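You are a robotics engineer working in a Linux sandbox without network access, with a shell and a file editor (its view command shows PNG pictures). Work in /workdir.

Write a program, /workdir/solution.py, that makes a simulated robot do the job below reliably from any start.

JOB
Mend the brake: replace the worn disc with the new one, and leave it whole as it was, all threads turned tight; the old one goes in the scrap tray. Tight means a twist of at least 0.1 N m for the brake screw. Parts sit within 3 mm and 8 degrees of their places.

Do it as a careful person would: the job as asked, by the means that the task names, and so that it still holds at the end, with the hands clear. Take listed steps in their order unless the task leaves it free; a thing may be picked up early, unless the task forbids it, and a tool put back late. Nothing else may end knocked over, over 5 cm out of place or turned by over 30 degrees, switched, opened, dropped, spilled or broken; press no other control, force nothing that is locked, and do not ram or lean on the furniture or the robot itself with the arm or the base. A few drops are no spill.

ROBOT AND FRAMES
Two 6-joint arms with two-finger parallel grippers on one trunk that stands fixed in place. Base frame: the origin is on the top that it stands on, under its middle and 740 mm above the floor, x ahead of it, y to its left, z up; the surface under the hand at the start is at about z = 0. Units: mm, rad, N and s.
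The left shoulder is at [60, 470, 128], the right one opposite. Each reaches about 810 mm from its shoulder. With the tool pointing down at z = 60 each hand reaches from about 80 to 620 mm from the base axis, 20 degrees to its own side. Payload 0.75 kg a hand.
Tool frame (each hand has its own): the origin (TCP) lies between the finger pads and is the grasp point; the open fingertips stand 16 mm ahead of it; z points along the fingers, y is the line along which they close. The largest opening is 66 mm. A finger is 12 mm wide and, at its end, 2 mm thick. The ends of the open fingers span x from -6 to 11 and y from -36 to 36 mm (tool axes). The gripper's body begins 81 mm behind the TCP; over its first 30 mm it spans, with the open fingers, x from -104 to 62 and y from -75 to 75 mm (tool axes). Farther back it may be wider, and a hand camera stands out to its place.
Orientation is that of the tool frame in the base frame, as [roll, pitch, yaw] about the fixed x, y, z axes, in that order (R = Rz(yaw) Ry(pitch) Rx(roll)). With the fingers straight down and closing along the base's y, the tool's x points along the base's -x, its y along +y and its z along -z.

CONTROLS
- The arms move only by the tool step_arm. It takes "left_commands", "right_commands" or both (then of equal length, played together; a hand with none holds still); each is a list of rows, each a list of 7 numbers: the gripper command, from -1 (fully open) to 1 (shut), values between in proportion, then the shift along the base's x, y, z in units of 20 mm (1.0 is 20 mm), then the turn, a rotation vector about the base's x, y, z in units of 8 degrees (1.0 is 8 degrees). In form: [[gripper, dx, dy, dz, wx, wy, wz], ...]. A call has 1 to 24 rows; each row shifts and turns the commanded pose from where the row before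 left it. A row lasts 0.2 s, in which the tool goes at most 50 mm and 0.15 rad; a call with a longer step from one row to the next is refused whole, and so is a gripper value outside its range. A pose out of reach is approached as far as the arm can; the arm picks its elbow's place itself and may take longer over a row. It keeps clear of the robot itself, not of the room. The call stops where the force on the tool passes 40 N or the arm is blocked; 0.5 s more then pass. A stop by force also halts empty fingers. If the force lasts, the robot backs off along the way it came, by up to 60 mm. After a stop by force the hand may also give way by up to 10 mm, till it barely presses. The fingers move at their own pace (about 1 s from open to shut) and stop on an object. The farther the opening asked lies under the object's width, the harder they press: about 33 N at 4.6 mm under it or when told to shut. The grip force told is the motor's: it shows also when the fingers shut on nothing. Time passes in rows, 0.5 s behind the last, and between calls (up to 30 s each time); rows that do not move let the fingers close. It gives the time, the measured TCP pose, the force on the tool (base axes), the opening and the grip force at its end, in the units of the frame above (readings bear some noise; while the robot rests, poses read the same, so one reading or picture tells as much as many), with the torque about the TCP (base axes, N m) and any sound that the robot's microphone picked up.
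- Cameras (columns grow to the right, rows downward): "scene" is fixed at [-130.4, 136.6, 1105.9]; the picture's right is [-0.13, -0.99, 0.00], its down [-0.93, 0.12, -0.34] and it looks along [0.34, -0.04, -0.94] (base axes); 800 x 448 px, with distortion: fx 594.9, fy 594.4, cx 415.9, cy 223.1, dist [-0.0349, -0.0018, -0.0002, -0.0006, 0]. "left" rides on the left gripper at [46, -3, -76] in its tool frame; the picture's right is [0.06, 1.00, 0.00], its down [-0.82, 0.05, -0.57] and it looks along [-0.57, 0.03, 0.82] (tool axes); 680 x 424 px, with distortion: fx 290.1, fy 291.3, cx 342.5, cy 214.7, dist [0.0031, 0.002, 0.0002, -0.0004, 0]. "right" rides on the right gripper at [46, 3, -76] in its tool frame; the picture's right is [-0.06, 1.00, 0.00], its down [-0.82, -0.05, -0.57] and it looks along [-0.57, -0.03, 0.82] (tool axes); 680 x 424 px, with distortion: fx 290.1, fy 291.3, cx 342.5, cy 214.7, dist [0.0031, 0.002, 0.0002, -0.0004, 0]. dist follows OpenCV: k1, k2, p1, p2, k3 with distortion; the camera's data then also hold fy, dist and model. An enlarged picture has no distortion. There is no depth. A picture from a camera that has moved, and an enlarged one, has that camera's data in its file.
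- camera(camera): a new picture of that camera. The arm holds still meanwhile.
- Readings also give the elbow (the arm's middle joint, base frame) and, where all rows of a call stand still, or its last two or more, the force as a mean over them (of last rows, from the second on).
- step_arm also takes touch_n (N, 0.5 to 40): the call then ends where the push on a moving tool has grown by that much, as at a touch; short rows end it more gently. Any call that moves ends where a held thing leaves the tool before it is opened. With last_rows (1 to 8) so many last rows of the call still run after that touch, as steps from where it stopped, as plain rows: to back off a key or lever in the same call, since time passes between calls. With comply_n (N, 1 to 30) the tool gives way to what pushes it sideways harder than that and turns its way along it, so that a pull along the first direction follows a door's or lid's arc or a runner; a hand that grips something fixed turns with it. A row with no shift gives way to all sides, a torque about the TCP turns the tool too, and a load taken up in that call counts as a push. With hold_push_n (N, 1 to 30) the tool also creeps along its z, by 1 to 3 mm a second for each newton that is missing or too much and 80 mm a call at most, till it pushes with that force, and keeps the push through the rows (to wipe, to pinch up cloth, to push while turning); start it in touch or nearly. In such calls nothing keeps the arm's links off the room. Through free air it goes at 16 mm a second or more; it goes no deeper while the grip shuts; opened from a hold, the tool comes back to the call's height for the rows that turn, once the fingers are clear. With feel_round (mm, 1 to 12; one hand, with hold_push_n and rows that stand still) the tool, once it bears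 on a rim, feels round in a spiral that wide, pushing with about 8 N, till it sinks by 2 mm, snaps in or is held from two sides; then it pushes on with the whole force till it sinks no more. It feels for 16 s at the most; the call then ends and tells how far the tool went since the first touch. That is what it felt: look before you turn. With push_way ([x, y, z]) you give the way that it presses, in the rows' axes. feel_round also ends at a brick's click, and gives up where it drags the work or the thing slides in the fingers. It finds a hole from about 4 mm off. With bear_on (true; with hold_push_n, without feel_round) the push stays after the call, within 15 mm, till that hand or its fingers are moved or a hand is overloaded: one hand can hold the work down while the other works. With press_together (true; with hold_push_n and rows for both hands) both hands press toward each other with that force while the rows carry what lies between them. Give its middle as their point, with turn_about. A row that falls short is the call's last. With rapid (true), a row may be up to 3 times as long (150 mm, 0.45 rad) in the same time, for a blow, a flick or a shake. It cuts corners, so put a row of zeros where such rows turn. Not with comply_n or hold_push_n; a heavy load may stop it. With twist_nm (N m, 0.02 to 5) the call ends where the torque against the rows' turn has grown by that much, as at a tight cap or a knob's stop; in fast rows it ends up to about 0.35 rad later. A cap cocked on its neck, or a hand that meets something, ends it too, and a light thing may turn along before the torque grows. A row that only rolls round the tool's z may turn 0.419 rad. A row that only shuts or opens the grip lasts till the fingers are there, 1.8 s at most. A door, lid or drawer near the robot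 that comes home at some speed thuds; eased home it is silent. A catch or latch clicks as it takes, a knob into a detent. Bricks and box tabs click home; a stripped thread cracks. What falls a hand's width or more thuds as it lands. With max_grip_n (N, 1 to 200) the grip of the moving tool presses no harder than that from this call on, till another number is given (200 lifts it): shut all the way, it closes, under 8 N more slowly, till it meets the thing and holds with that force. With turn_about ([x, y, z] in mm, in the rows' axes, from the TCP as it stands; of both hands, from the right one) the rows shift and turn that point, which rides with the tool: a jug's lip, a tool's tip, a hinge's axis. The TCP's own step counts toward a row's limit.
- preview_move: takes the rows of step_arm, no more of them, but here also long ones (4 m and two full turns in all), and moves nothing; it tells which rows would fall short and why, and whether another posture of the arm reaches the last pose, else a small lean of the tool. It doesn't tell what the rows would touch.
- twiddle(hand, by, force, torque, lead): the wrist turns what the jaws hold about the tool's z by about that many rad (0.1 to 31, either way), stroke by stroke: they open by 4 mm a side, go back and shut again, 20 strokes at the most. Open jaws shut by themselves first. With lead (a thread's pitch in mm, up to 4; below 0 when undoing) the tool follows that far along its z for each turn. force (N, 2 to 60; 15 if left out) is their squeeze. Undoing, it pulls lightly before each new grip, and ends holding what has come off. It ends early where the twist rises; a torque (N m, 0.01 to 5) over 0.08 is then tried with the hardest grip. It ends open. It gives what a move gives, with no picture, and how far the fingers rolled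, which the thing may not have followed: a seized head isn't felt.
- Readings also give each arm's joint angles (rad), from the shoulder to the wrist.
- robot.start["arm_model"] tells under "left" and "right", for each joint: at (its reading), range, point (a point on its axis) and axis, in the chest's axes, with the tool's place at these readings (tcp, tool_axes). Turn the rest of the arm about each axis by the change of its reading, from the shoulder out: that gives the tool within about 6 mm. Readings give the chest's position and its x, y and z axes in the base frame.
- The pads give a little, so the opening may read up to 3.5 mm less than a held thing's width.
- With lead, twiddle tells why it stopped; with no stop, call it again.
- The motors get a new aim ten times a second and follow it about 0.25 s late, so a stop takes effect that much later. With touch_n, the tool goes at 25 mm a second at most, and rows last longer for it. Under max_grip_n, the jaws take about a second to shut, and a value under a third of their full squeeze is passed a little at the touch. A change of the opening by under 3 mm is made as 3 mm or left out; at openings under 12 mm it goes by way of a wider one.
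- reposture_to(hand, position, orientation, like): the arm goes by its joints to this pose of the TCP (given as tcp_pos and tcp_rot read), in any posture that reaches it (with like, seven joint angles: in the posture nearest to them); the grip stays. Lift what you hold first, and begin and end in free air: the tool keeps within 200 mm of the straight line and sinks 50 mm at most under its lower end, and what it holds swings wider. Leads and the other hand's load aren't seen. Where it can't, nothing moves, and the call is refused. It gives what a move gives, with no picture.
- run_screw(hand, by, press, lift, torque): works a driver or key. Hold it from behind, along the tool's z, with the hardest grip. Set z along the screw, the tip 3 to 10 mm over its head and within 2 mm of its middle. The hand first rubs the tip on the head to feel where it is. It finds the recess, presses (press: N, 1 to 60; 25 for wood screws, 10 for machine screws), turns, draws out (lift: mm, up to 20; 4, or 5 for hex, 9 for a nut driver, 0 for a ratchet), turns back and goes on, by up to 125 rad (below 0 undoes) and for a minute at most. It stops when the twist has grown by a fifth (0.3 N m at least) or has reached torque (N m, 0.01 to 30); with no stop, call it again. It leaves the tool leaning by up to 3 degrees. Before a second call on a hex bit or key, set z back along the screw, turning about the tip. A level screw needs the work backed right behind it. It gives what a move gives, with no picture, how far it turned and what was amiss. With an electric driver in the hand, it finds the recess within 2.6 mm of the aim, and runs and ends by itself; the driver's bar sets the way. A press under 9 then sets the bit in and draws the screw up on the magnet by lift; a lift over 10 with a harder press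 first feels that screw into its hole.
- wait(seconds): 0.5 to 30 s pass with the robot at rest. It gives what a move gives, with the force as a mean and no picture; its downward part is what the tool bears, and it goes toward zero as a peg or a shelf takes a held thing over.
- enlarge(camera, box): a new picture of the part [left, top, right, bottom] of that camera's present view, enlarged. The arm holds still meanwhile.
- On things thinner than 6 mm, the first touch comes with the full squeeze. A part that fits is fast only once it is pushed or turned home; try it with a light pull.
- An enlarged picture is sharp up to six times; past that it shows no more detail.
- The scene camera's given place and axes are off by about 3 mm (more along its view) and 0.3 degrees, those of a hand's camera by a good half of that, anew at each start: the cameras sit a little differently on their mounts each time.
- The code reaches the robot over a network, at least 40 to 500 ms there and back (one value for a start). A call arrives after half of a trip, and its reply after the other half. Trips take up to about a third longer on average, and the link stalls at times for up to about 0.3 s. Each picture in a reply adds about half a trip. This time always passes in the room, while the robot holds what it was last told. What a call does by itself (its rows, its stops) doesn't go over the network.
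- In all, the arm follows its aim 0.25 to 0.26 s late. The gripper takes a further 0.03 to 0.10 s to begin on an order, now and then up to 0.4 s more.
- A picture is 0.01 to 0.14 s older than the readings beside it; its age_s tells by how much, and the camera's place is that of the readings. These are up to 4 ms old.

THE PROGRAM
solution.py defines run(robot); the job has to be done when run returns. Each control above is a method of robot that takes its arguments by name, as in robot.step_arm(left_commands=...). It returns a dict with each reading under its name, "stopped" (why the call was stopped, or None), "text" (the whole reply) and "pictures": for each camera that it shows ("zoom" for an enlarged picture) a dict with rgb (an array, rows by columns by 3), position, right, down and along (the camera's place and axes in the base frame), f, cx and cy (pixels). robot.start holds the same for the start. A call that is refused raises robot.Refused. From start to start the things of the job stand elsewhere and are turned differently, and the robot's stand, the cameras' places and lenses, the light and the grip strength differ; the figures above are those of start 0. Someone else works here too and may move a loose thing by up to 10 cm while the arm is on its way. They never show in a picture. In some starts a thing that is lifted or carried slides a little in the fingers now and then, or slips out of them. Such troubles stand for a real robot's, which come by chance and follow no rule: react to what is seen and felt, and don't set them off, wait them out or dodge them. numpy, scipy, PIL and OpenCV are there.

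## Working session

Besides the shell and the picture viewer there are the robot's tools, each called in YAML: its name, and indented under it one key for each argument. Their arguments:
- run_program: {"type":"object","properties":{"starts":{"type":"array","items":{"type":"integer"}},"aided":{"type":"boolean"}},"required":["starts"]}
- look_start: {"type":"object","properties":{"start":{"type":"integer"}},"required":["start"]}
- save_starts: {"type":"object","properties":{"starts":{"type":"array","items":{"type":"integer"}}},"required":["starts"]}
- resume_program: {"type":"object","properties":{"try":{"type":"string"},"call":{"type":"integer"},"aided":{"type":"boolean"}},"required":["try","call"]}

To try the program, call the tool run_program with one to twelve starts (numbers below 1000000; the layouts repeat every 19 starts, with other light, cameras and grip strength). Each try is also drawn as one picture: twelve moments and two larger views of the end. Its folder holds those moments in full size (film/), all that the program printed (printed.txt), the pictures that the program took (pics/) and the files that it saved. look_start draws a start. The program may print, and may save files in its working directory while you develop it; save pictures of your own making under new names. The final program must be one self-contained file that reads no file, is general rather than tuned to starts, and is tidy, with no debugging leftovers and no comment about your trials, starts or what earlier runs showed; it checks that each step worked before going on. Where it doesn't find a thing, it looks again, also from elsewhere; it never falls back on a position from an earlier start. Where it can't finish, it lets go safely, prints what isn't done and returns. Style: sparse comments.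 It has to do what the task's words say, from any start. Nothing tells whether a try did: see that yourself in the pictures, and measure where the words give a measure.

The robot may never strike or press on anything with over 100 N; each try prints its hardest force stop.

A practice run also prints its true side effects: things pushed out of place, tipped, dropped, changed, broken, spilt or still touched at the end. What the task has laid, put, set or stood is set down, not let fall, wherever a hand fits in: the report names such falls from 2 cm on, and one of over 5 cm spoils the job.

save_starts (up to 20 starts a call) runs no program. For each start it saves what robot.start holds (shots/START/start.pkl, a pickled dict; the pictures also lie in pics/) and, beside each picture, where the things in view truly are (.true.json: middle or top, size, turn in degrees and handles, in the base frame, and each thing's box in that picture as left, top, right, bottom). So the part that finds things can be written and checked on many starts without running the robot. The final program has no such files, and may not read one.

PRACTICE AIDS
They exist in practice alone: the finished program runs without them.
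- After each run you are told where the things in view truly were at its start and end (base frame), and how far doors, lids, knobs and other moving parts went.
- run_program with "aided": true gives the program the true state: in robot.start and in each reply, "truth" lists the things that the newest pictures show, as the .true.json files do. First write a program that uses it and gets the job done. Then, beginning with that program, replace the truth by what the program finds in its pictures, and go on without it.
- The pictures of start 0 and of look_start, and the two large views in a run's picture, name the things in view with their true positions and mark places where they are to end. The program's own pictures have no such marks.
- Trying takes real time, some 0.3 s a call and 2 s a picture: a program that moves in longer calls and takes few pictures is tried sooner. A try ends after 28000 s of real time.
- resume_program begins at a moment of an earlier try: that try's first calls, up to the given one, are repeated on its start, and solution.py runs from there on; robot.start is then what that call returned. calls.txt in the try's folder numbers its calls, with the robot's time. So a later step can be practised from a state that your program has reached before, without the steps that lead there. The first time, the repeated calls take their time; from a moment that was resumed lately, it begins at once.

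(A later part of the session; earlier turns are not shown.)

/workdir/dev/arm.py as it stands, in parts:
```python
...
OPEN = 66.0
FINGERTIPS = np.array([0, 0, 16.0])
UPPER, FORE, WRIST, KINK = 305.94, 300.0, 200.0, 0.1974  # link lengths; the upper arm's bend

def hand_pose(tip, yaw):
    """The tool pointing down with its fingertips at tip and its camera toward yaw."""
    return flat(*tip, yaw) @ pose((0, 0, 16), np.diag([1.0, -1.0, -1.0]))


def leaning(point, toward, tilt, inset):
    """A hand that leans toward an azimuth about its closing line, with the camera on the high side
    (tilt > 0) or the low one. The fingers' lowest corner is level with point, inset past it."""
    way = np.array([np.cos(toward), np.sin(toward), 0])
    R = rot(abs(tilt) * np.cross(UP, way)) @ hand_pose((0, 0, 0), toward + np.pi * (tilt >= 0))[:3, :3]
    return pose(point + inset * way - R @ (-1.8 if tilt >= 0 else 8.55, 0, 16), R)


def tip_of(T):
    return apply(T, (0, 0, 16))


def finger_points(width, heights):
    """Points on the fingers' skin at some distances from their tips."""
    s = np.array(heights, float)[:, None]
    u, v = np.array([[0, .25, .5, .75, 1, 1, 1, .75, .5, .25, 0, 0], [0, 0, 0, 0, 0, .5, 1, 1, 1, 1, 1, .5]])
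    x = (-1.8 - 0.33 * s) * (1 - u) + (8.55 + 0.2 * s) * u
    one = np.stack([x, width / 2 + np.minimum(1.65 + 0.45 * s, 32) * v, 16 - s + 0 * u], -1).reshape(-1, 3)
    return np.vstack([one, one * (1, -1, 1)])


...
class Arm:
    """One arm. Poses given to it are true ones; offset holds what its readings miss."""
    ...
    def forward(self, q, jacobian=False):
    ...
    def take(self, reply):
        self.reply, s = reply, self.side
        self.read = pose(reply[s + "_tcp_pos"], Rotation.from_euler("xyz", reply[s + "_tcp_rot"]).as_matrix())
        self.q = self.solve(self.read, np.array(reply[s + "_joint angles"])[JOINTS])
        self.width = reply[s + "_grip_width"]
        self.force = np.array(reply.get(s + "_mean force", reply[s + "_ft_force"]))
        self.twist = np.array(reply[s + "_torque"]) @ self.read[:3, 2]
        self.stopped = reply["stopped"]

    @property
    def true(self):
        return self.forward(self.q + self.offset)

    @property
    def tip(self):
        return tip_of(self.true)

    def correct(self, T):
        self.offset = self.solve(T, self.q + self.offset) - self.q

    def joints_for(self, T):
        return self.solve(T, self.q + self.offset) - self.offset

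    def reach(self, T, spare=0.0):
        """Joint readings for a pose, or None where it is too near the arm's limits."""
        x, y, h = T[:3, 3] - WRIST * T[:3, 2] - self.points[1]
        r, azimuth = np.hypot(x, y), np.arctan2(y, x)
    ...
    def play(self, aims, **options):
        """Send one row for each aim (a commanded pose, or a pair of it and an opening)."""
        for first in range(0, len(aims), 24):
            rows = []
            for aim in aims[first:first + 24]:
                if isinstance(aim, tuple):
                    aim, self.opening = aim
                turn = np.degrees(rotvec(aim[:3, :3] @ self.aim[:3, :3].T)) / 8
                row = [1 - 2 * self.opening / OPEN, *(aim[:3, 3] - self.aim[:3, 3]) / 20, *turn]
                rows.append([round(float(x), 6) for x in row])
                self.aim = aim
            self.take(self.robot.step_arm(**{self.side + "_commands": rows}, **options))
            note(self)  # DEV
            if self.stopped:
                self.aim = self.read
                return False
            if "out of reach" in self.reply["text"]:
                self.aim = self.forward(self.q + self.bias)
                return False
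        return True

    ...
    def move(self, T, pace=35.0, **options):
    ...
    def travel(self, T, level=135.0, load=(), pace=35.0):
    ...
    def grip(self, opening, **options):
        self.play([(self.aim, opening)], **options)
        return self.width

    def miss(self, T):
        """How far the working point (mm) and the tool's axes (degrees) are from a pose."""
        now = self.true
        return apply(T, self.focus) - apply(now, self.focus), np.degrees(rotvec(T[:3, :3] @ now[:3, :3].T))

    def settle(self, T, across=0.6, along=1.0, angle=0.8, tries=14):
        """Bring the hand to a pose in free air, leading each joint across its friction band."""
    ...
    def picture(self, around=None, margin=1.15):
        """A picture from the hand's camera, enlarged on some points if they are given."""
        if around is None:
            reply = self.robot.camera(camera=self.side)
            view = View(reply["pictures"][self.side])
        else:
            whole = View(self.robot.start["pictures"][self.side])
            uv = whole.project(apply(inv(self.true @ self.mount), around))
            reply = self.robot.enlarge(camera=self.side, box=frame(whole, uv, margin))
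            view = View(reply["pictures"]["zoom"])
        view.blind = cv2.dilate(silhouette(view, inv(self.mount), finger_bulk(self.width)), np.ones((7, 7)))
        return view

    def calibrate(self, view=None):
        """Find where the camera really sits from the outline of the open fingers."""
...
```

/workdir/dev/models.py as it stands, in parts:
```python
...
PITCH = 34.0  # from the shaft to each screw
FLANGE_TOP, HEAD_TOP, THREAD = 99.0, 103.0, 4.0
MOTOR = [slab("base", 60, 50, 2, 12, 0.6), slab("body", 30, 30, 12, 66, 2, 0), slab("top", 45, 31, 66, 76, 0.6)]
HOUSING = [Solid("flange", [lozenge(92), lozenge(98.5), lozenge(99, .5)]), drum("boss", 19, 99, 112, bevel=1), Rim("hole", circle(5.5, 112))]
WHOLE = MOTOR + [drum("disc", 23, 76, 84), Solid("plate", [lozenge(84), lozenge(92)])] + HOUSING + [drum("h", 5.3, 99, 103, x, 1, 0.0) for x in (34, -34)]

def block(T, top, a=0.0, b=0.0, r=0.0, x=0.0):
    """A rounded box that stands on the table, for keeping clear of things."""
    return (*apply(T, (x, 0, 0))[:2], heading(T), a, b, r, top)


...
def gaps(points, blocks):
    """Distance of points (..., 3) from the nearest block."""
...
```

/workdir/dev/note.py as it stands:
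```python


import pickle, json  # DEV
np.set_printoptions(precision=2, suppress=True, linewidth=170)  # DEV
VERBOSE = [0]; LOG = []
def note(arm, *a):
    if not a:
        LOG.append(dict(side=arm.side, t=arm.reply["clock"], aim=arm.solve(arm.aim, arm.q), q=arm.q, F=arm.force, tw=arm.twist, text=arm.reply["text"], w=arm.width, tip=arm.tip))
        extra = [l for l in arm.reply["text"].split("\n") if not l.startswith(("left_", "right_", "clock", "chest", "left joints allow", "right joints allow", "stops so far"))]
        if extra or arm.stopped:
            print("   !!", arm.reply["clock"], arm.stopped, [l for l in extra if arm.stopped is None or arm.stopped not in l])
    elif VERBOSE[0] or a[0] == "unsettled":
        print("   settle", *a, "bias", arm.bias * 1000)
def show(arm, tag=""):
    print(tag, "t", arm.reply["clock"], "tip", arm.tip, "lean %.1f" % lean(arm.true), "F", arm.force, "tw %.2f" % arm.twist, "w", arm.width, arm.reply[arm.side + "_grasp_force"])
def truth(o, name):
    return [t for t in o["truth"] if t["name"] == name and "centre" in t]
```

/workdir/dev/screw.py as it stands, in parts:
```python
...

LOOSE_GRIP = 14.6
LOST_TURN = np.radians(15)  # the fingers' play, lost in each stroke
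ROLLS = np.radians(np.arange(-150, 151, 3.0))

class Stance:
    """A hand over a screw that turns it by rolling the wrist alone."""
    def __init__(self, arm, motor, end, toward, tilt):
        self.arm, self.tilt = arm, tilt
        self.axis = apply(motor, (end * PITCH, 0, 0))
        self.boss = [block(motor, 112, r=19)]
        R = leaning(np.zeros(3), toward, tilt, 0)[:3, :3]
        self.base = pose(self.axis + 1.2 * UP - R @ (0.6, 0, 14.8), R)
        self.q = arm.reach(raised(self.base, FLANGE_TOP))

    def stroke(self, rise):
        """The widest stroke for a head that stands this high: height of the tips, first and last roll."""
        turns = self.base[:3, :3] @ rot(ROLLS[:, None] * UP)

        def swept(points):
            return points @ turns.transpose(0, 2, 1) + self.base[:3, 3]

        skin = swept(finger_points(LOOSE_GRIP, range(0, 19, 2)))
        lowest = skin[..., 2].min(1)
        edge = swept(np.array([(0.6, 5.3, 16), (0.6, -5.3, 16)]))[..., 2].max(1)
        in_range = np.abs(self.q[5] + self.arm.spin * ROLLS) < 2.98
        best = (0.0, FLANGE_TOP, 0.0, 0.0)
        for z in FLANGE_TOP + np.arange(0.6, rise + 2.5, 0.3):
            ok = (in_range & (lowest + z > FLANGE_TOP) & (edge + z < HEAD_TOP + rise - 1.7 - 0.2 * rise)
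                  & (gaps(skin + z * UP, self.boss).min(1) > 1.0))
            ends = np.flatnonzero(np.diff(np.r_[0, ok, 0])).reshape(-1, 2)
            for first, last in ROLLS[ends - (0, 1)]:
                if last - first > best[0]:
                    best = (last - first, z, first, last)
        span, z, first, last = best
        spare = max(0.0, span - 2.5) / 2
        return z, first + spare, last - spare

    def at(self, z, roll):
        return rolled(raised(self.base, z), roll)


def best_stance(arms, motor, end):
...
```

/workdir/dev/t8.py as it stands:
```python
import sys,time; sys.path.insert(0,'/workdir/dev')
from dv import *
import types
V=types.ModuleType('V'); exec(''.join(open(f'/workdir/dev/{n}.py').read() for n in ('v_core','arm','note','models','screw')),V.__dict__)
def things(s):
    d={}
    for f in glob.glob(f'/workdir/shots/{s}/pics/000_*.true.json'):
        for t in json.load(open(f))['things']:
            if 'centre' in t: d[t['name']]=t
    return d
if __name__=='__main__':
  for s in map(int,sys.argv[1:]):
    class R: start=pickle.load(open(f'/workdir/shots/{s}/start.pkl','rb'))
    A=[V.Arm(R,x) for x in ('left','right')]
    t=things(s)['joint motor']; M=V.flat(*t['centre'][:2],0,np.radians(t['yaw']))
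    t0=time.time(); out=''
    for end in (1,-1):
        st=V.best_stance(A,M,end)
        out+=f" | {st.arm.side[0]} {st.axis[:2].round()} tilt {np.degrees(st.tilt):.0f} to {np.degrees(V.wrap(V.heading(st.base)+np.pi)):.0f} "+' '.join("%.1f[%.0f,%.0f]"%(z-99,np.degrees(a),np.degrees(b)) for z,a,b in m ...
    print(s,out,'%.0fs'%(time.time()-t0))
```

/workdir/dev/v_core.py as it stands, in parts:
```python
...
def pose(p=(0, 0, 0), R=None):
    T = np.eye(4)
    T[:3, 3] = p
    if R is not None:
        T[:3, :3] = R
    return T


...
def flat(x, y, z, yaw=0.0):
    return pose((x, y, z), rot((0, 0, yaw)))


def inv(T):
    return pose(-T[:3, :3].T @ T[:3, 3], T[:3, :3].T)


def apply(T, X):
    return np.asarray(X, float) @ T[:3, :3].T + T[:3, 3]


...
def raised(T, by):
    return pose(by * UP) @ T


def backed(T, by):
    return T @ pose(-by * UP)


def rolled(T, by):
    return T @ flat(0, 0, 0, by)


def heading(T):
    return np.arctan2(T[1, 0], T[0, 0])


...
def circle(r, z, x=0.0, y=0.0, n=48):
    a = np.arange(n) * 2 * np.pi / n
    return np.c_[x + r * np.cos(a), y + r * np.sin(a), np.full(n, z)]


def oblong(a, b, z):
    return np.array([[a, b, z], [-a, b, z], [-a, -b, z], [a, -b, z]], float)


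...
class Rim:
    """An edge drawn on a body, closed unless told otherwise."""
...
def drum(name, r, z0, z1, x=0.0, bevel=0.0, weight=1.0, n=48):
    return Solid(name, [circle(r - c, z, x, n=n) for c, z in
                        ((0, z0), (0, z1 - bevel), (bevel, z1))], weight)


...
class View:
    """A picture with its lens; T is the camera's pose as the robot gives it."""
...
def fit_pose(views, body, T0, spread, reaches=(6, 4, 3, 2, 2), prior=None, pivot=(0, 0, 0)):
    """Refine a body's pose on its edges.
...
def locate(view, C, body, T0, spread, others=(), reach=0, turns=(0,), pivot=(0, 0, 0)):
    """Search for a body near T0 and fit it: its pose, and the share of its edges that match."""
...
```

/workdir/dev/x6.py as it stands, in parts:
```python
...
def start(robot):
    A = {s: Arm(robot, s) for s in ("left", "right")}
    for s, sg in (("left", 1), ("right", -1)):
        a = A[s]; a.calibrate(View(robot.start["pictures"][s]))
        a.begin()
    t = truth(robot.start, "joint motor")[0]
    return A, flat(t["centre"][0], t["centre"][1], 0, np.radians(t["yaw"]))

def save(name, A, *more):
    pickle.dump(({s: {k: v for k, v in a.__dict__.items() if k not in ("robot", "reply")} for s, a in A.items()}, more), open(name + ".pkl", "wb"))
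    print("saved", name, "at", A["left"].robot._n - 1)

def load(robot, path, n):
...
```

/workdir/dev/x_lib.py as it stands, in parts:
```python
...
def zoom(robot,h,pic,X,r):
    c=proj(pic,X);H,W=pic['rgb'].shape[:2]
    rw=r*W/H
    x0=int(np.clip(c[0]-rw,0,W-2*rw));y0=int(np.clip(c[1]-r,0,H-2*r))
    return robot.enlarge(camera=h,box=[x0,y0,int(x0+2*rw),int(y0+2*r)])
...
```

```bash
cd /workdir; cat dev/x9.py; cat dev/t11.py; cat runs/026_start1/printed.txt | cut -c1-200 | head -20
```

```text
def run(robot):
    A, (M, base, mid) = load(robot, "026_start1/over", 1); a = A["right"]
    f = open("log.txt", "w")
    st = Stance(a, M, 1, 0, 0); st.base = base
    def report(tag):
        r = robot.camera(camera="right")
        s = [t for t in truth(r, "brake screw") if np.linalg.norm(t["centre"][:2] - st.axis[:2]) < 9] + [dict(yaw=None, foot_top_z=None)]
        print(tag, a.reply["clock"], a.miss(st.at(99, mid))[0], s[0]["yaw"], "w", a.width, a.reply["right_grasp_force"], "tw %.2f" % a.twist, a.force, a.stopped, file=f, flush=True)
    def stroke(sign, lim, n=24):
        a.settle(st.at(100.5, mid) @ pose((-1.0, 0, 0)), 0.8, 0.8, 2.0, 6); N = a.aim
        a.play([(rolled(N, -sign * 0.25), LOOSE_GRIP), (rolled(N, -sign * 0.2), LOOSE_GRIP), (rolled(N, -sign * 0.2), 0)])
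        q0 = a.q[5]
        a.play([(rolled(N, sign * (-0.2 + 0.018 * k)), 0) for k in range(1, n + 1)], twist_nm=lim)
        report("lim %.2f %d dq %.1f" % (lim, sign, np.degrees(a.q[5] - q0)))
        a.play([(a.aim, LOOSE_GRIP)] + a.line(a.aim, N))
    stroke(-1, 0.02); stroke(-1, 0.03)
    for lim in (0.03, 0.03, 0.04, 0.06, 0.08, 0.1, 0.12, 0.14, 0.16): stroke(1, lim)
    a.settle(st.at(100.5, mid) @ pose((-1.0, 0, 0)), 0.8, 0.8, 2.0, 6); a.picture(apply(M, oblong(15, 15, 100) + [34, 0, 0]))
    for tq in (0.1, 0.3):
        r = robot.twiddle(hand="right", by=0.6, force=60, torque=tq, lead=1.0); a.take(r); report("twiddle")
        print([l for l in r["text"].split("\n") if not l.startswith(("left_", "right_", "clock", "chest"))], file=f)
from t8 import *
L=pickle.load(open('/workdir/dev/layouts.pkl','rb'))
class R: start=pickle.load(open('/workdir/shots/1/start.pkl','rb'))
A={x:V.Arm(R,x) for x in ('left','right')}
def ik(a,T):
    w=V.apply(T,(0,0,-200))-a.points[1]; r,h=np.hypot(*w[:2]),w[2]; d=np.hypot(r,h)
    if d>592: return None
    g=np.arctan2(r,h); q2=g-np.arccos((305.94**2+d*d-9e4)/(2*305.94*d))-0.1974; q3=g+np.arccos((9e4+d*d-305.94**2)/(600*d))-q2
    q=np.array([a.axes[0,2]*np.arctan2(w[1],w[0]),q2,q3,0,0,0])
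    F=a.forward(q); e=V.Rotation.from_matrix(F[:3,:3].T@T[:3,:3]).as_euler('ZYZ')
    s=np.sign(a.forward(q,True)[1][3:,3:].T@F[:3,:3])[[0,1,2],[2,1,2]]
    if s[1]<0: e=np.array([e[0]+np.pi,-e[1],e[2]+np.pi])
    q[3:]=V.wrap(e*s)
    return q
def body(a,T,q):
    F=V.apply(T,np.vstack([V.BODY_POINTS,[(x,y,z) for x in(-35,35) for y in(-35,35) for z in(-150,-200,-230)]]))
    return F
if __name__=='__main__':
  a=A['left']; T=a.forward(np.array([.5,.2,1.2,.7,.9,-1])); print(ik(a,T)); a=A['right']; print(ik(a,a.forward(np.array([.5,.2,1.2,.7,.9,-1]))))
  for k in range(19):
    m=L[k]['joint motor']; M=V.flat(*m['centre'][:2],0,np.radians(m['yaw'])); a=A['left' if m['yaw']<0 else 'right']
    lf=L[k].get('brake leaflet',dict(centre=[400,0],yaw=-90)) if m['yaw']<0 else None
    blocks=[V.block(M,76,45,31),V.block(M,112,r=19),V.block(np.eye(4),900,r=50)]
    if lf:
        F=V.flat(*lf['centre'][:2],0,np.radians(lf['yaw'])); blocks+=[V.block(F,z+33,210,96*(1-z/265)) for z in range(0,265,33)]
    out=''
    for al,Ln in ((0,150),(20,150),(20,130),(40,150)):
        out+=' |'
        for end in (1,-1):
            tip=V.apply(M,(34*end,0,101)); ok=[]
            for ph in np.radians(np.arange(-180,180,3)):
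                b=np.radians(90-al); way=np.array([np.cos(ph),np.sin(ph),0])
                Rm=V.leaning(np.zeros(3),ph,b,0)[:3,:3]; T=V.pose(tip+Ln*V.UP,Rm); q=ik(a,T)
                ok.append(q is not None and -1.08<q[0]<1.31 and 0.25<q[4]<2.1 and abs(q[3])<2.9 and abs(q[5])<2.97 and V.gaps(body(a,T,q),blocks).min()>12)
            ends=np.flatnonzero(np.diff(np.r_[0,ok,0])).reshape(-1,2)
            e=max(ends,key=lambda e:e[1]-e[0]) if len(ends) else (0,0)
            out+=' %4d+%3d'%(e[0]*3-180,(e[1]-e[0])*3)
    print('%2d'%k,a.side[0],out)
first 0.83 195 [ 1.56  0.25 -0.06 -2.54 -0.99  2.32]
look 0.94 578 change [ 0.22  0.12 -0.38] [0.02 0.16 0.04] [ 1.46  0.33 -0.1  -2.39 -0.99  2.17]
look 0.90 212 change [ 0.17 -0.37  0.73] [-0.79  0.18  0.06] [ 1.52  0.79 -0.92 -2.58  0.16  2.2 ]
saved over at 24
```

```bash
cd /workdir; cat > dev/x14.py <<'EOF'
def run(robot):
    A, (M, base, mid) = load(robot, "026_start1/over", 1); a = A["right"]; a.focus = FINGERTIPS
    f = open("log.txt", "w")
    st = Stance(a, M, 1, 0, 0); st.base = base
    def report(tag):
        r = robot.camera(camera="right")
        s = [t for t in truth(r, "brake screw") if np.linalg.norm(t["centre"][:2] - st.axis[:2]) < 9] + [dict(yaw=None, foot_top_z=None)]
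        print(tag, a.reply["clock"], apply(a.true, (3.4, 0, 16)) - st.axis, s[0]["yaw"], "w", a.width, a.reply["right_grasp_force"], "tw %.2f" % a.twist, a.force, a.stopped, file=f, flush=True)
    report("start")
    a.move(st.at(108, mid)); 
    for gap, push in ((6, 10), (6, 20), (6, 30), (4, 30), (7.5, 30)):
        a.grip(gap)
        T = st.at(105, mid - 0.5) @ pose((-2.8, 0, 0))
        a.move(raised(T, 2)); a.settle(T, 0.5, 0.8, 1.0, 10); report("over %.1f" % gap)
        a.play([a.aim] * 6, hold_push_n=push); report("pressed %d" % push)
        N = a.aim
        for k in range(2):
            a.play([a.aim @ pose((3.4, 0, 0)) @ flat(0, 0, 0, 0.07 * j) @ pose((-3.4, 0, 0)) for j in range(1, 8)], hold_push_n=push); report("  turned")
        a.picture(apply(M, oblong(15, 15, 100) + [34, 0, 0]))
        a.play([raised(a.aim, 10), raised(a.aim, 25)]); report("  up")
        a.take(robot.reposture_to(hand="right", position=a.read[:3, 3].tolist(), orientation=Rotation.from_matrix(a.read[:3, :3]).as_euler("xyz").tolist())); a.aim = a.read
EOF
cat dev/v_core.py dev/arm.py dev/note.py dev/models.py dev/screw.py dev/x6.py dev/x14.py > solution.py
```

```text
(no output)
```

resume_program:
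  try: "026_start1"
  call: 24
  aided: true

```text
start 1: the program ran to its end; ended at 117 s after 95 calls; force stops 0; side effects: br magnet is still touched; br screw1 is still touched; picture: runs/036_start1/film.png
truly, at the start (base frame, mm): joint motor middle [253.0, -59.0, 52.0], turned -100.0 degrees; new disc middle [9.0, 98.0, 10.0], turned -153.0 degrees; pressure plate middle [253.0, -59.0, 88.0], turned -100.0 degrees; green magnet housing middle [253.0, -59.0, 102.0], turned -100.0 degrees; brake screw middle [259.0, -26.0, 96.0], turned -100.0 degrees; brake screw middle [248.0, -93.0, 96.0], turned -100.0 degrees; scrap tray top [133.0, -247.0, 4.0], turned -110.0 degrees; brake leaflet middle [470.0, 19.0, 133.0], turned -83.0 degrees; cross screwdriver middle [205.0, 253.0, 24.0], turned -78.0 degrees; scrap tray middle [133.0, -247.0, 15.0], turned -110.0 degrees; repair board middle [127.0, 236.0, 9.0], turned -78.0 degrees
truly, at the end (base frame, mm): joint motor middle [253.0, -59.0, 52.0], turned -100.0 degrees; new disc middle [9.0, 98.0, 10.0], turned -153.0 degrees; pressure plate middle [253.0, -59.0, 88.0], turned -100.0 degrees; green magnet housing middle [253.0, -59.0, 102.0], turned -100.0 degrees; brake screw middle [259.0, -26.0, 96.0], turned -99.0 degrees; brake screw middle [248.0, -93.0, 96.0], turned -100.0 degrees; scrap tray top [133.0, -247.0, 4.0], turned -110.0 degrees; scrap tray middle [133.0, -247.0, 15.0], turned -110.0 degrees; brake leaflet middle [470.0, 19.0, 133.0], turned -83.0 degrees; repair board middle [127.0, 236.0, 9.0], turned -78.0 degrees; cross screwdriver middle [205.0, 253.0, 24.0], turned -78.0 degrees; red hose plug middle [147.0, 692.0, 16.0], turned 0.0 degrees
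```

```bash
cd /workdir; cat runs/036_start1/log.txt | cut -c1-200; ls runs/036_start1/pics | grep zoom | grep png; cat dev/mont.py
```

```text
start 32.9 [  1.59  -2.57 100.7 ] -100.0 w 15.2 0.1 tw 0.06 [-0.5  0.   1.3] None
over 6.0 41.6 [  0.59  -0.79 105.36] -100.0 w 6.7 0.1 tw -0.06 [ 0.4  1.  -0.9] None
pressed 10 43.5 [  1.52   0.74 103.67] -100.0 w 7.2 1.8 tw -0.09 [ 0.06 -0.45  9.4 ] None
  turned 45.7 [  2.93  -0.06 104.08] -100.0 w 6.8 0.3 tw -0.08 [-0.2 -3.1 12.9] None
  turned 47.8 [  4.63  -0.65 103.84] -100.0 w 6.7 0.5 tw -0.08 [ 0.6 -3.5 13.4] None
  up 49.1 [  1.65  -3.91 112.64] -100.0 w 6.7 0.0 tw -0.06 [-1.1 -3.  -3.2] None
over 6.0 59.9 [ -0.18  -0.72 104.  ] -100.0 w 6.7 0.0 tw -0.05 [-2.4 -2.5  1. ] None
pressed 20 61.9 [  0.39   0.13 103.84] -100.0 w 7.8 3.8 tw -0.07 [-2.13 -3.34 18.05] None
  turned 64.1 [  2.76   0.51 103.69] -100.0 w 7.0 1.8 tw -0.09 [-2.4 -9.2 19.7] None
  turned 66.2 [  5.11  -0.03 103.83] -100.0 w 6.8 0.9 tw -0.09 [-1.6 -5.5 23.8] None
  up 67.6 [  1.29  -4.52 106.83] -100.0 w 6.7 0.0 tw -0.04 [-3.3 -5.8 -1.2] None
over 6.0 75.2 [  0.27  -0.74 104.43] -100.0 w 6.7 0.0 tw 0.10 [-0.3  0.8  0.9] None
pressed 30 77.2 [  0.8    0.39 103.81] -100.0 w 8.6 6.3 tw 0.07 [-2.47 -4.43 23.73] None
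  turned 79.3 [  3.1    0.19 103.53] -100.0 w 8.0 4.6 tw -0.10 [-2.6 -9.  32.5] None
  turned 81.5 [  5.56   0.32 103.8 ] -100.0 w 6.8 0.9 tw -0.12 [ -2.  -10.3  33. ] None
  up 82.8 [  3.93  -1.27 103.97] -100.0 w 6.3 0.1 tw -0.11 [-0.8 -3.2  4.5] None
over 4.0 88.8 [  0.46  -0.62 104.5 ] -100.0 w 3.0 0.0 tw -0.10 [0.9 1.1 1.6] None
pressed 30 90.7 [  1.97   1.91 103.57] -100.0 w 4.9 6.2 tw -0.03 [-1.37 -3.89 21.63] None
  turned 92.9 [  4.3    3.51 103.64] -99.0 w 4.0 2.8 tw -0.10 [-3.7 -9.3 33. ] None
  turned 95.0 [  6.76   3.35 103.99] -99.0 w 3.2 0.3 tw -0.16 [ -3.4 -12.   34.3] None
  up 96.4 [  5.14   2.13 104.05] -99.0 w 2.7 0.1 tw -0.11 [ 0.7 -1.3  8. ] None
over 7.5 107.9 [  0.43  -0.29 105.78] -99.0 w 8.4 0.1 tw 0.03 [3.8 6.2 0.4] None
pressed 30 109.9 [  0.69   0.8  103.38] -99.0 w 10.4 6.3 tw 0.07 [-0.66 -1.85 17.07] None
  turned 112.0 [ -0.1    1.47 103.34] -100.0 w 10.1 5.2 tw -0.11 [ -5.  -12.5  33.5] None
  turned 114.7 [ -0.85   5.83 101.06] -100.0 w 9.3 17.1 tw 0.17 [ -6.6 -10.5  25.8] None
  up 116.1 [ -0.69   5.01 101.28] -100.0 w 9.3 17.2 tw 0.01 [-0.2  1.3 -1.5] None
051_zoom.png
076_zoom.png
095_zoom.png
113_zoom.png
137_zoom.png
import sys,glob
from PIL import Image,ImageDraw
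fs=[]
for a in sys.argv[2:]: fs+=sorted(glob.glob(a))
n=int(sys.argv[1]); w=1500//n if n>1 else 1200; 
ims=[Image.open(f).convert('RGB') for f in fs]
h=int(w*424/680)
im=Image.new('RGB',(w*n,h*((len(fs)+n-1)//n)))
for i,(f,x) in enumerate(zip(fs,ims)):
    s=min(w/x.width,h/x.height)
    x=x.resize((int(x.width*s),int(x.height*s)),Image.LANCZOS);ImageDraw.Draw(x).text((3,3),f.split('/')[-1],fill=(255,255,0))
    im.paste(x,((i%n)*w,(i//n)*h))
im.save('/workdir/pics/v.png')
```

```bash
cd /workdir; python dev/mont.py 3 'runs/036_start1/pics/*zoom.png'
```

```text
(no output)
```

View /workdir/pics/v.png

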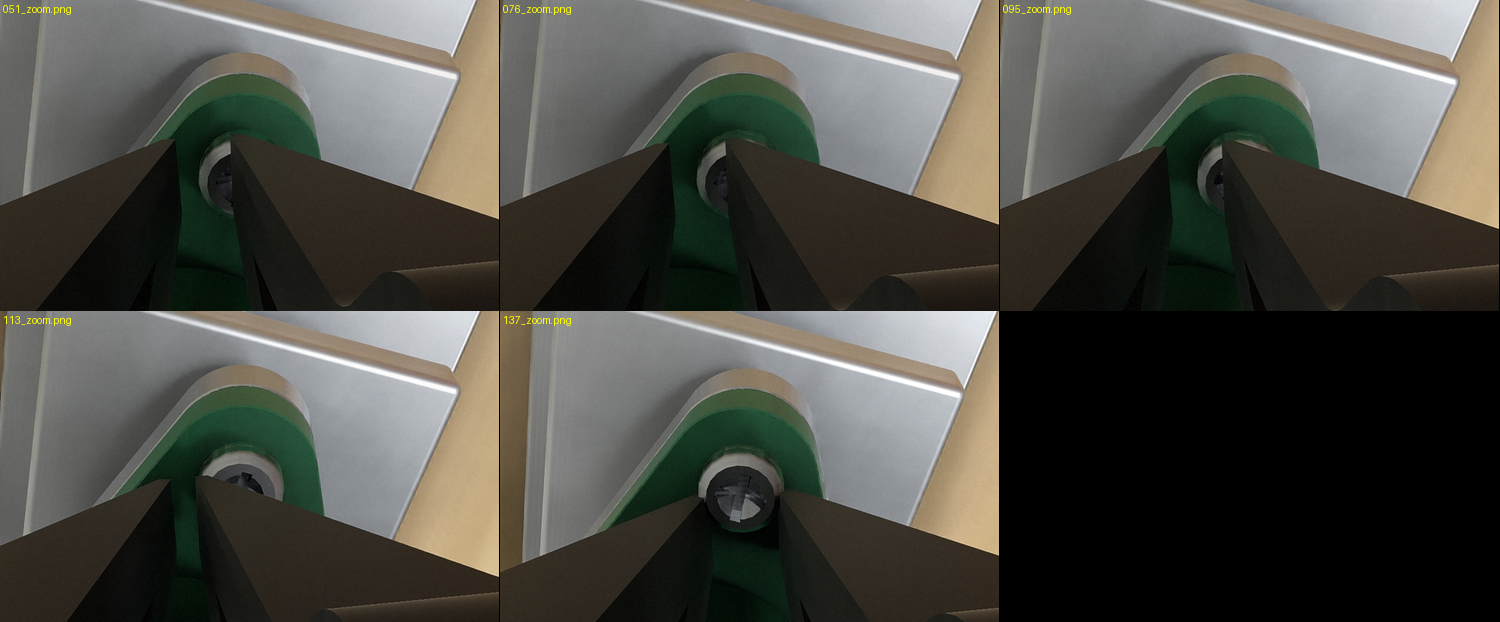

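```bash
cd /workdir/dev; cat t8.py; cat > t17.py <<'EOF'
from t8 import *
L=pickle.load(open('/workdir/dev/layouts.pkl','rb'))
class R: start=pickle.load(open('/workdir/shots/1/start.pkl','rb'))
A={x:V.Arm(R,x) for x in ('left','right')}
BP=np.vstack([V.BODY_POINTS,[(x,y,z) for x in(-35,35) for y in(-35,35) for z in(-150,-200,-230)]])
for k in range(19):
    m=L[k]['joint motor']; M=V.flat(*m['centre'][:2],0,np.radians(m['yaw'])); a=A['left' if m['yaw']<0 else 'right']
    lf=L[k].get('brake leaflet',dict(centre=[400,0],yaw=-90)) if m['yaw']<0 else None
    blocks=[V.block(M,76,45,31),V.block(M,112,r=19),V.block(np.eye(4),900,r=35)]
    if lf:
        F=V.flat(*lf['centre'][:2],0,np.radians(lf['yaw'])); blocks+=[V.block(F,z+33,210,96*(1-z/265)) for z in range(0,265,33)]
    out=''
    for al,Ln in ((20,150),(35,150),(45,150),(55,150),(65,150)):
        out+=' |'
        for end in (1,-1):
            tip=V.apply(M,(34*end,0,101)); ok=[]
            for ph in np.radians(np.arange(-180,180,3)):
                b=np.radians(90-al)
                Rm=V.leaning(np.zeros(3),ph,b,0)[:3,:3]; T=V.pose(tip+Ln*V.UP,Rm); q=a.reach(T)
                ok.append(q is not None and V.gaps(V.apply(T,BP),blocks).min()>12)
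            if all(ok): out+=' all     '; continue
            s=ok.index(False); ok=np.roll(ok,-s)
            ends=np.flatnonzero(np.diff(np.r_[0,ok,0])).reshape(-1,2)
            e=max(ends,key=lambda e:e[1]-e[0]) if len(ends) else (0,0)
            out+=' %4d+%3d'%(((e[0]+s)*3)%360-180,(e[1]-e[0])*3)
    print('%2d'%k,a.side[0],out)
print(A['left'].limits)
EOF
python t17.py
```

```text
import sys,time; sys.path.insert(0,'/workdir/dev')
from dv import *
import types
V=types.ModuleType('V'); exec(''.join(open(f'/workdir/dev/{n}.py').read() for n in ('v_core','arm','note','models','screw')),V.__dict__)
def things(s):
    d={}
    for f in glob.glob(f'/workdir/shots/{s}/pics/000_*.true.json'):
        for t in json.load(open(f))['things']:
            if 'centre' in t: d[t['name']]=t
    return d
if __name__=='__main__':
  for s in map(int,sys.argv[1:]):
    class R: start=pickle.load(open(f'/workdir/shots/{s}/start.pkl','rb'))
    A=[V.Arm(R,x) for x in ('left','right')]
    t=things(s)['joint motor']; M=V.flat(*t['centre'][:2],0,np.radians(t['yaw']))
    t0=time.time(); out=''
    for end in (1,-1):
        st=V.best_stance(A,M,end)
        out+=f" | {st.arm.side[0]} {st.axis[:2].round()} tilt {np.degrees(st.tilt):.0f} to {np.degrees(V.wrap(V.heading(st.base)+np.pi)):.0f} "+' '.join("%.1f[%.0f,%.0f]"%(z-99,np.degrees(a),np.degrees(b)) for z,a,b in map(st.stroke,(0,1,2.4)))
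    print(s,out,'%.0fs'%(time.time()-t0))
 0 l  |   24+ 60   12+ 81 |   33+ 48   15+ 78 |   39+ 36   18+ 75 |   48+ 21   21+ 69 | -180+  0   27+ 54
 1 l  |   39+ 60   45+ 57 |   45+ 63   30+ 81 |   54+ 51   33+ 75 |   66+ 36   39+ 69 | -180+  0   45+ 60
 2 l  |   54+ 42   30+ 63 |   51+ 51   12+ 87 |   45+ 57   15+ 84 |   54+ 45   18+ 78 |   75+ 24   24+ 69
 3 r  |  -87+ 57  -90+ 75 |  -84+ 45  -93+ 75 |  -81+ 33  -90+ 66 |  -75+ 12  -90+ 60 | -180+  0  -84+ 45
 4 l  |   -3+ 90   -6+ 99 |    0+ 84   -9+102 |    0+ 81  -12+102 |    0+ 75  -21+108 |    0+ 60  -33+111
 5 l  |   39+ 51   57+ 39 |   24+ 66   54+ 48 |   27+ 60    6+ 96 |   33+ 51    9+ 90 |   45+ 30    9+ 90
 6 r  |  -93+ 69  -99+ 78 | -102+ 75 -108+ 84 |  -99+ 66 -105+ 75 |  -96+ 57 -105+ 72 |  -96+ 42 -102+ 60
 7 l  |   -3+ 90   24+ 72 |    0+ 81    0+102 |    0+ 78   -3+105 |    3+ 66   -6+105 |    3+ 48  -12+111
 8 l  |   15+ 69    9+ 84 |   21+ 60   12+ 90 |   27+ 48   15+ 84 |   33+ 36   18+ 81 |   45+  6   21+ 75
 9 l  |    9+ 81    6+ 93 |   12+ 81    3+102 |   15+ 75    3+ 99 |   18+ 69    3+ 99 |   24+ 54    0+ 99
10 r  |  -84+ 69  -81+ 87 |  -81+ 60  -78+ 81 |  -78+ 51  -75+ 78 |  -72+ 39  -66+ 66 |  -60+ 12  -48+ 48
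11 l  |   66+ 36   36+ 63 |   63+ 48   12+ 96 |   54+ 54   12+ 93 |   48+ 60   15+ 90 |   60+ 45   15+ 87
12 r  |  -87+ 57  -93+ 75 |  -90+ 54 -102+ 78 |  -87+ 45  -99+ 72 |  -84+ 30  -99+ 66 | -180+  0  -96+ 51
13 l  |   18+ 66    3+ 90 |   21+ 60    6+ 90 |   27+ 51    9+ 87 |   33+ 36    9+ 84 |   48+  6   12+ 75
14 r  |  -84+ 75  -90+ 93 |  -81+ 69  -93+ 99 |  -78+ 60  -90+ 96 |  -72+ 51  -87+ 96 |  -60+ 30  -84+ 96
15 r  |  -87+ 78  -96+ 93 |  -90+ 78 -102+102 |  -87+ 72  -99+ 96 |  -84+ 66  -99+ 96 |  -75+ 51  -96+ 96
16 l  |   12+ 81   -3+ 96 |   15+ 81   -3+ 99 |   18+ 75   -6+ 99 |   24+ 66   -9+ 99 |   30+ 54  -18+102
17 l  |   33+ 60   12+ 81 |   39+ 63   15+ 81 |   48+ 51   18+ 75 |   57+ 42   24+ 66 |   93+  3   30+ 54
18 l  |   -6+ 90   -6+ 96 |   -6+ 87  -12+ 99 |   -6+ 84  -18+102 |   -6+ 72  -24+105 |   -9+ 60  -39+108
[[-3.05  3.05]
 [-1.82  1.22]
 [ 0.03  3.11]
 [-3.05  3.05]
 [-1.83  2.2 ]
 [-3.05  3.05]]
```

```bash
cd /workdir; python -c "
from PIL import Image
a=Image.open('runs/036_start1/pics/137_zoom.png'); print(a.size)
import glob
f=sorted(glob.glob('runs/035_start9/pics/*zoom.png'))
b=Image.open(f[0]); c=Image.open(f[5])
im=Image.new('RGB',(1360,848))
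im.paste(a.resize((680,424)),(0,0)); im.paste(b.resize((680,424)),(680,0)); im.paste(c.resize((680,424)),(0,424))
g=sorted(glob.glob('runs/033_start9/pics/*zoom.png')); im.paste(Image.open(g[-3]).resize((680,424)),(680,424))
im.save('pics/v.png')"
```

```text
(680, 423)
```

View /workdir/pics/v.png

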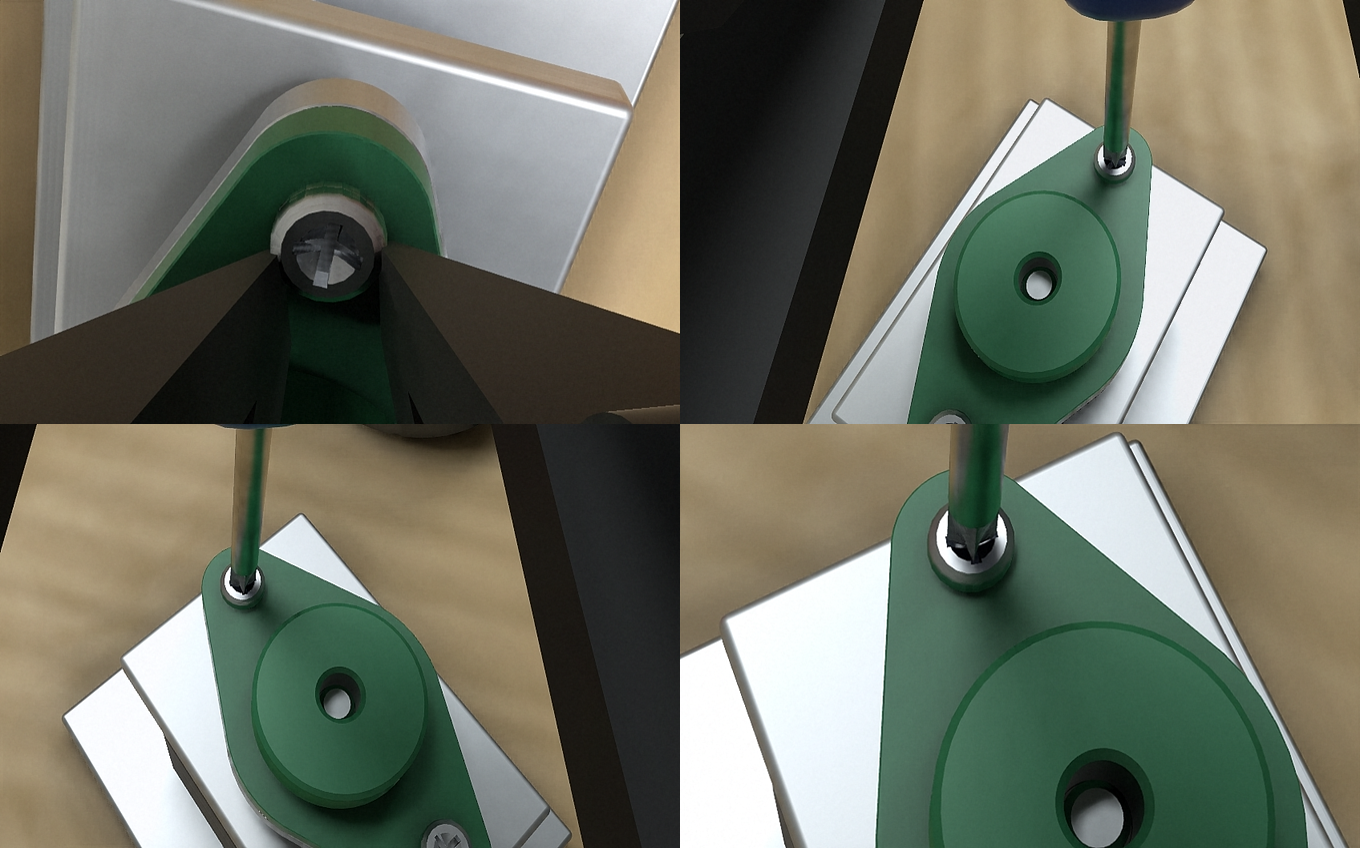

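```bash
cd /workdir/dev; python - <<'EOF'
s=open('arm.py').read()
s=s.replace('''FINGERTIPS = np.array([0, 0, 16.0])
''','''TIP = 17.0  # the pads' reach ahead of the tool point
FINGERTIPS = np.array([0, 0, TIP])
''')
s=s.replace("return flat(*tip, yaw) @ pose((0, 0, 16), np.diag([1.0, -1.0, -1.0]))","return flat(*tip, yaw) @ pose(FINGERTIPS, np.diag([1.0, -1.0, -1.0]))")
s=s.replace("R @ (-1.8 if tilt >= 0 else 8.55, 0, 16), R)","R @ (-1.8 if tilt >= 0 else 8.55, 0, TIP), R)")
s=s.replace("return apply(T, (0, 0, 16))","return apply(T, FINGERTIPS)")
s=s.replace("32) * v, 16 - s + 0 * u]","32) * v, TIP - s + 0 * u]")
s=s.replace('''    def correct(self, T):''','''    @property
    def eye(self):
        return self.true @ self.mount

    @property
    def neutral(self):
        """The command under which no joint is pushed either way."""
        return self.forward(self.q + self.bias)

    def correct(self, T):''')
s=s.replace("self.aim = self.forward(self.q + self.bias)","self.aim = self.neutral")
s=s.replace("inv(self.true @ self.mount), around","inv(self.eye), around")
open('arm.py','w').write(s)
s=open('screw.py').read()
s=s.replace("R @ (0.6, 0, 14.8), R)","R @ (HEAD_X, 0, TIP - 1.2), R)").replace("np.array([(0.6, 5.3, 16), (0.6, -5.3, 16)])","np.array([(HEAD_X, 5.3, TIP), (HEAD_X, -5.3, TIP)])")
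s=s.replace("LOOSE_GRIP = 14.6\n","LOOSE_GRIP = 14.6\nHEAD_X = 1.0  # where the head lies along the pads\n")
s=s.replace("self.arm, self.tilt = arm, tilt","self.arm, self.tilt, self.end = arm, tilt, end")
open('screw.py','w').write(s)
s=open('models.py').read()
s=s.replace('''WHOLE = MOTOR''','''HEAD = [drum("head", 5.3, 99, 103, bevel=1.1), Rim("top", circle(4.2, 103.05))]
WHOLE = MOTOR''')
open('models.py','w').write(s)
EOF
cat > job0.py <<'EOF'


class Job:
    def __init__(self, robot):
        self.robot = robot
        self.arms = [Arm(robot, side) for side in ("left", "right")]
        self.rise = {1: 0.0, -1: 0.0}

    def stack(self):
        return WHOLE[:-2] + [drum("head", 5.3, 99 + self.rise[e], 103 + self.rise[e], e * PITCH, 1.1, 0.0) for e in (1, -1)]

    def sight(self, arm, reach=0):
        M = self.motor
        view = arm.picture(apply(M, np.vstack([oblong(60, 50, 12), oblong(45, 31, 100)])), 1.05 + reach / 60)
        T, share = locate(view, arm.eye, self.stack(), M, (8, 8, 8, 3, 3, 3), (), reach, np.radians([0, -5, 5]), (0, 0, 90))
        new = M @ inv(T) @ arm.true
        log("sight %.2f" % share, *arm.miss(new))
        if share > 0.55:
            arm.correct(new)
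        return share > 0.55

    def head_rise(self, arm, end):
        S = self.motor @ pose((end * PITCH, 0, 0))
        view = arm.picture(apply(S, oblong(22, 22, 100)), 1.0)
        M, share = locate(view, arm.eye, self.stack(), self.motor, (1, 1, 1, .5, .5, .5), pivot=(end * PITCH, 0, 99))
        S = M @ pose((end * PITCH, 0, 0))
        fits = [fit_pose([(view, arm.eye, [(M, HOUSING[1:])])], HEAD, raised(S, z), (.1, .1, 1, .01, .01, .01), (6, 4, 3, 2), pivot=(0, 0, 103)) for z in range(6)]
        T, s, c = max(fits, key=lambda f: f[1])
        pickle.dump((view.rgb, view.f, view.c, view.blind, arm.eye, M, end, true_screw(self, end)), open("head%03d.pkl" % self.robot._n, "wb"))
        log("head", "%.2f" % share, M[:3, 3] - self.motor[:3, 3], "%.2f" % s, c, apply(inv(S), T[:3, 3]), true_screw(self, end))
        return apply(inv(S), T[:3, 3])[2]

    def approach(self, stance):
        arm = stance.arm
        z, first, last = stance.stroke(self.rise[stance.end])
        T = stance.at(z, (first + last) / 2)
        arm.focus = FINGERTIPS
        arm.travel(backed(T, 55))
        self.sight(arm, 30)
        arm.opening = LOOSE_GRIP
        arm.move(raised(T, 14))
        self.sight(arm, 8)
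        arm.settle(raised(T, 7), 0.6, 1.5, 1.0)
        self.sight(arm)
        arm.settle(raised(T, 6), 0.6, 1.5, 1.0)
        arm.settle(T, 0.8, 0.6, 1.2)

    def stroke(self, stance, way):
        arm, end = stance.arm, stance.end
        z, first, last = stance.stroke(self.rise[end])
        roll = heading(inv(stance.base) @ arm.true)
        T = stance.at(z, roll)
        d, a = arm.miss(T)
        log("  miss", d, a, "roll %.0f" % np.degrees(roll), "z %.1f" % z, true_screw(self, end), arm.reply["clock"])
        if np.hypot(*d[:2]) > 1.0 or abs(d[2]) > 0.7 or np.abs(a).max() > 2:
            arm.settle(T, 0.7, 0.5, 1.5, 6)
        N = rolled(arm.neutral, -heading(inv(stance.base) @ arm.true))
        begin, stop = (first, last) if way > 0 else (last, first)

        def rolls(a, b):
            return [rolled(N, r) for r in np.linspace(a, b, int(abs(b - a) / 0.4) + 2)]

        back, forth = rolls(roll, begin), rolls(begin, stop)
        arm.play([(P, LOOSE_GRIP) for P in back + back[-1:]] + [(P, 0) for P in forth + forth[-1:]] + [(forth[-1], LOOSE_GRIP)])
        self.rise[end] = np.clip(self.rise[end] - way * (last - first - LOST_TURN) / (2 * np.pi), 0, THREAD)
        return last - first - LOST_TURN

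    def leave(self, arm):
        arm.move(raised(arm.true, 25), 15)


LOGF = open("log.txt", "w")
def log(*a): print(*a, file=LOGF, flush=True)
def true_screw(job, end):
    r = job.robot.last if hasattr(job.robot, "last") else None
    S = apply(job.motor, (end * PITCH, 0, 0))
    s = [t for t in truth(TRUTH[0], "brake screw") if np.linalg.norm(t["centre"][:2] - S[:2]) < 9]
    return (s[0]["centre"][2], s[0]["yaw"]) if s else None
TRUTH = [None]
class Spy:
    def __init__(self, robot): self.r = robot; self.start = robot.start; TRUTH[0] = robot.start
    @property
    def _n(self): return self.r._n
    def __getattr__(self, k):
        f = getattr(self.r, k)
        def g(*a, **kw):
            o = f(*a, **kw)
            if o.get("truth"): TRUTH[0] = o
            return o
        return g
def dump(name, job):
    for a in job.arms: a.robot = None; a.reply = {k: v for k, v in a.reply.items() if k != "pictures"}
    r, job.robot = job.robot, None
    pickle.dump(job, open(name + ".pkl", "wb"))
    job.robot = r
    for a in job.arms: a.robot = r
    print("saved", name, "at", r._n - 1)
EOF
cat > x15.py <<'EOF'
def run(robot):
    robot = Spy(robot); job = Job(robot)
    for a in job.arms: a.calibrate(View(robot.start["pictures"][a.side])); a.begin()
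    t = truth(robot.start, "joint motor")[0]; M = job.motor = flat(t["centre"][0], t["centre"][1], 0, np.radians(t["yaw"]))
    last = None
    for end in (1, -1):
        st = best_stance(job.arms, M, end); a = st.arm
        log("stance", a.side, np.degrees(st.tilt), [np.array(st.stroke(r)) * (1, 57.3, 57.3) for r in (0, 2, 4)])
        if last not in (None, a): last.travel(last.rest)
        last = a
        job.approach(st); turned = 0; k = 0
        while turned < 4.6 * 2 * np.pi:
            if k % 3 == 0: job.head_rise(a, end)
            turned += job.stroke(st, -1); k += 1
        job.head_rise(a, end); job.leave(a); job.head_rise(a, end)
    a.travel(a.rest)
    pickle.dump(({a.side: {k: v for k, v in a.__dict__.items() if k not in ("robot", "reply")} for a in job.arms}, (M,)), open("loose.pkl", "wb")); print("saved at", robot._n - 1)
EOF
cd ..; cat dev/v_core.py dev/arm.py dev/note.py dev/models.py dev/screw.py dev/job0.py dev/x15.py > solution.py; python -c "import solution"; rm -f log.txt
```

```text
(no output)
```

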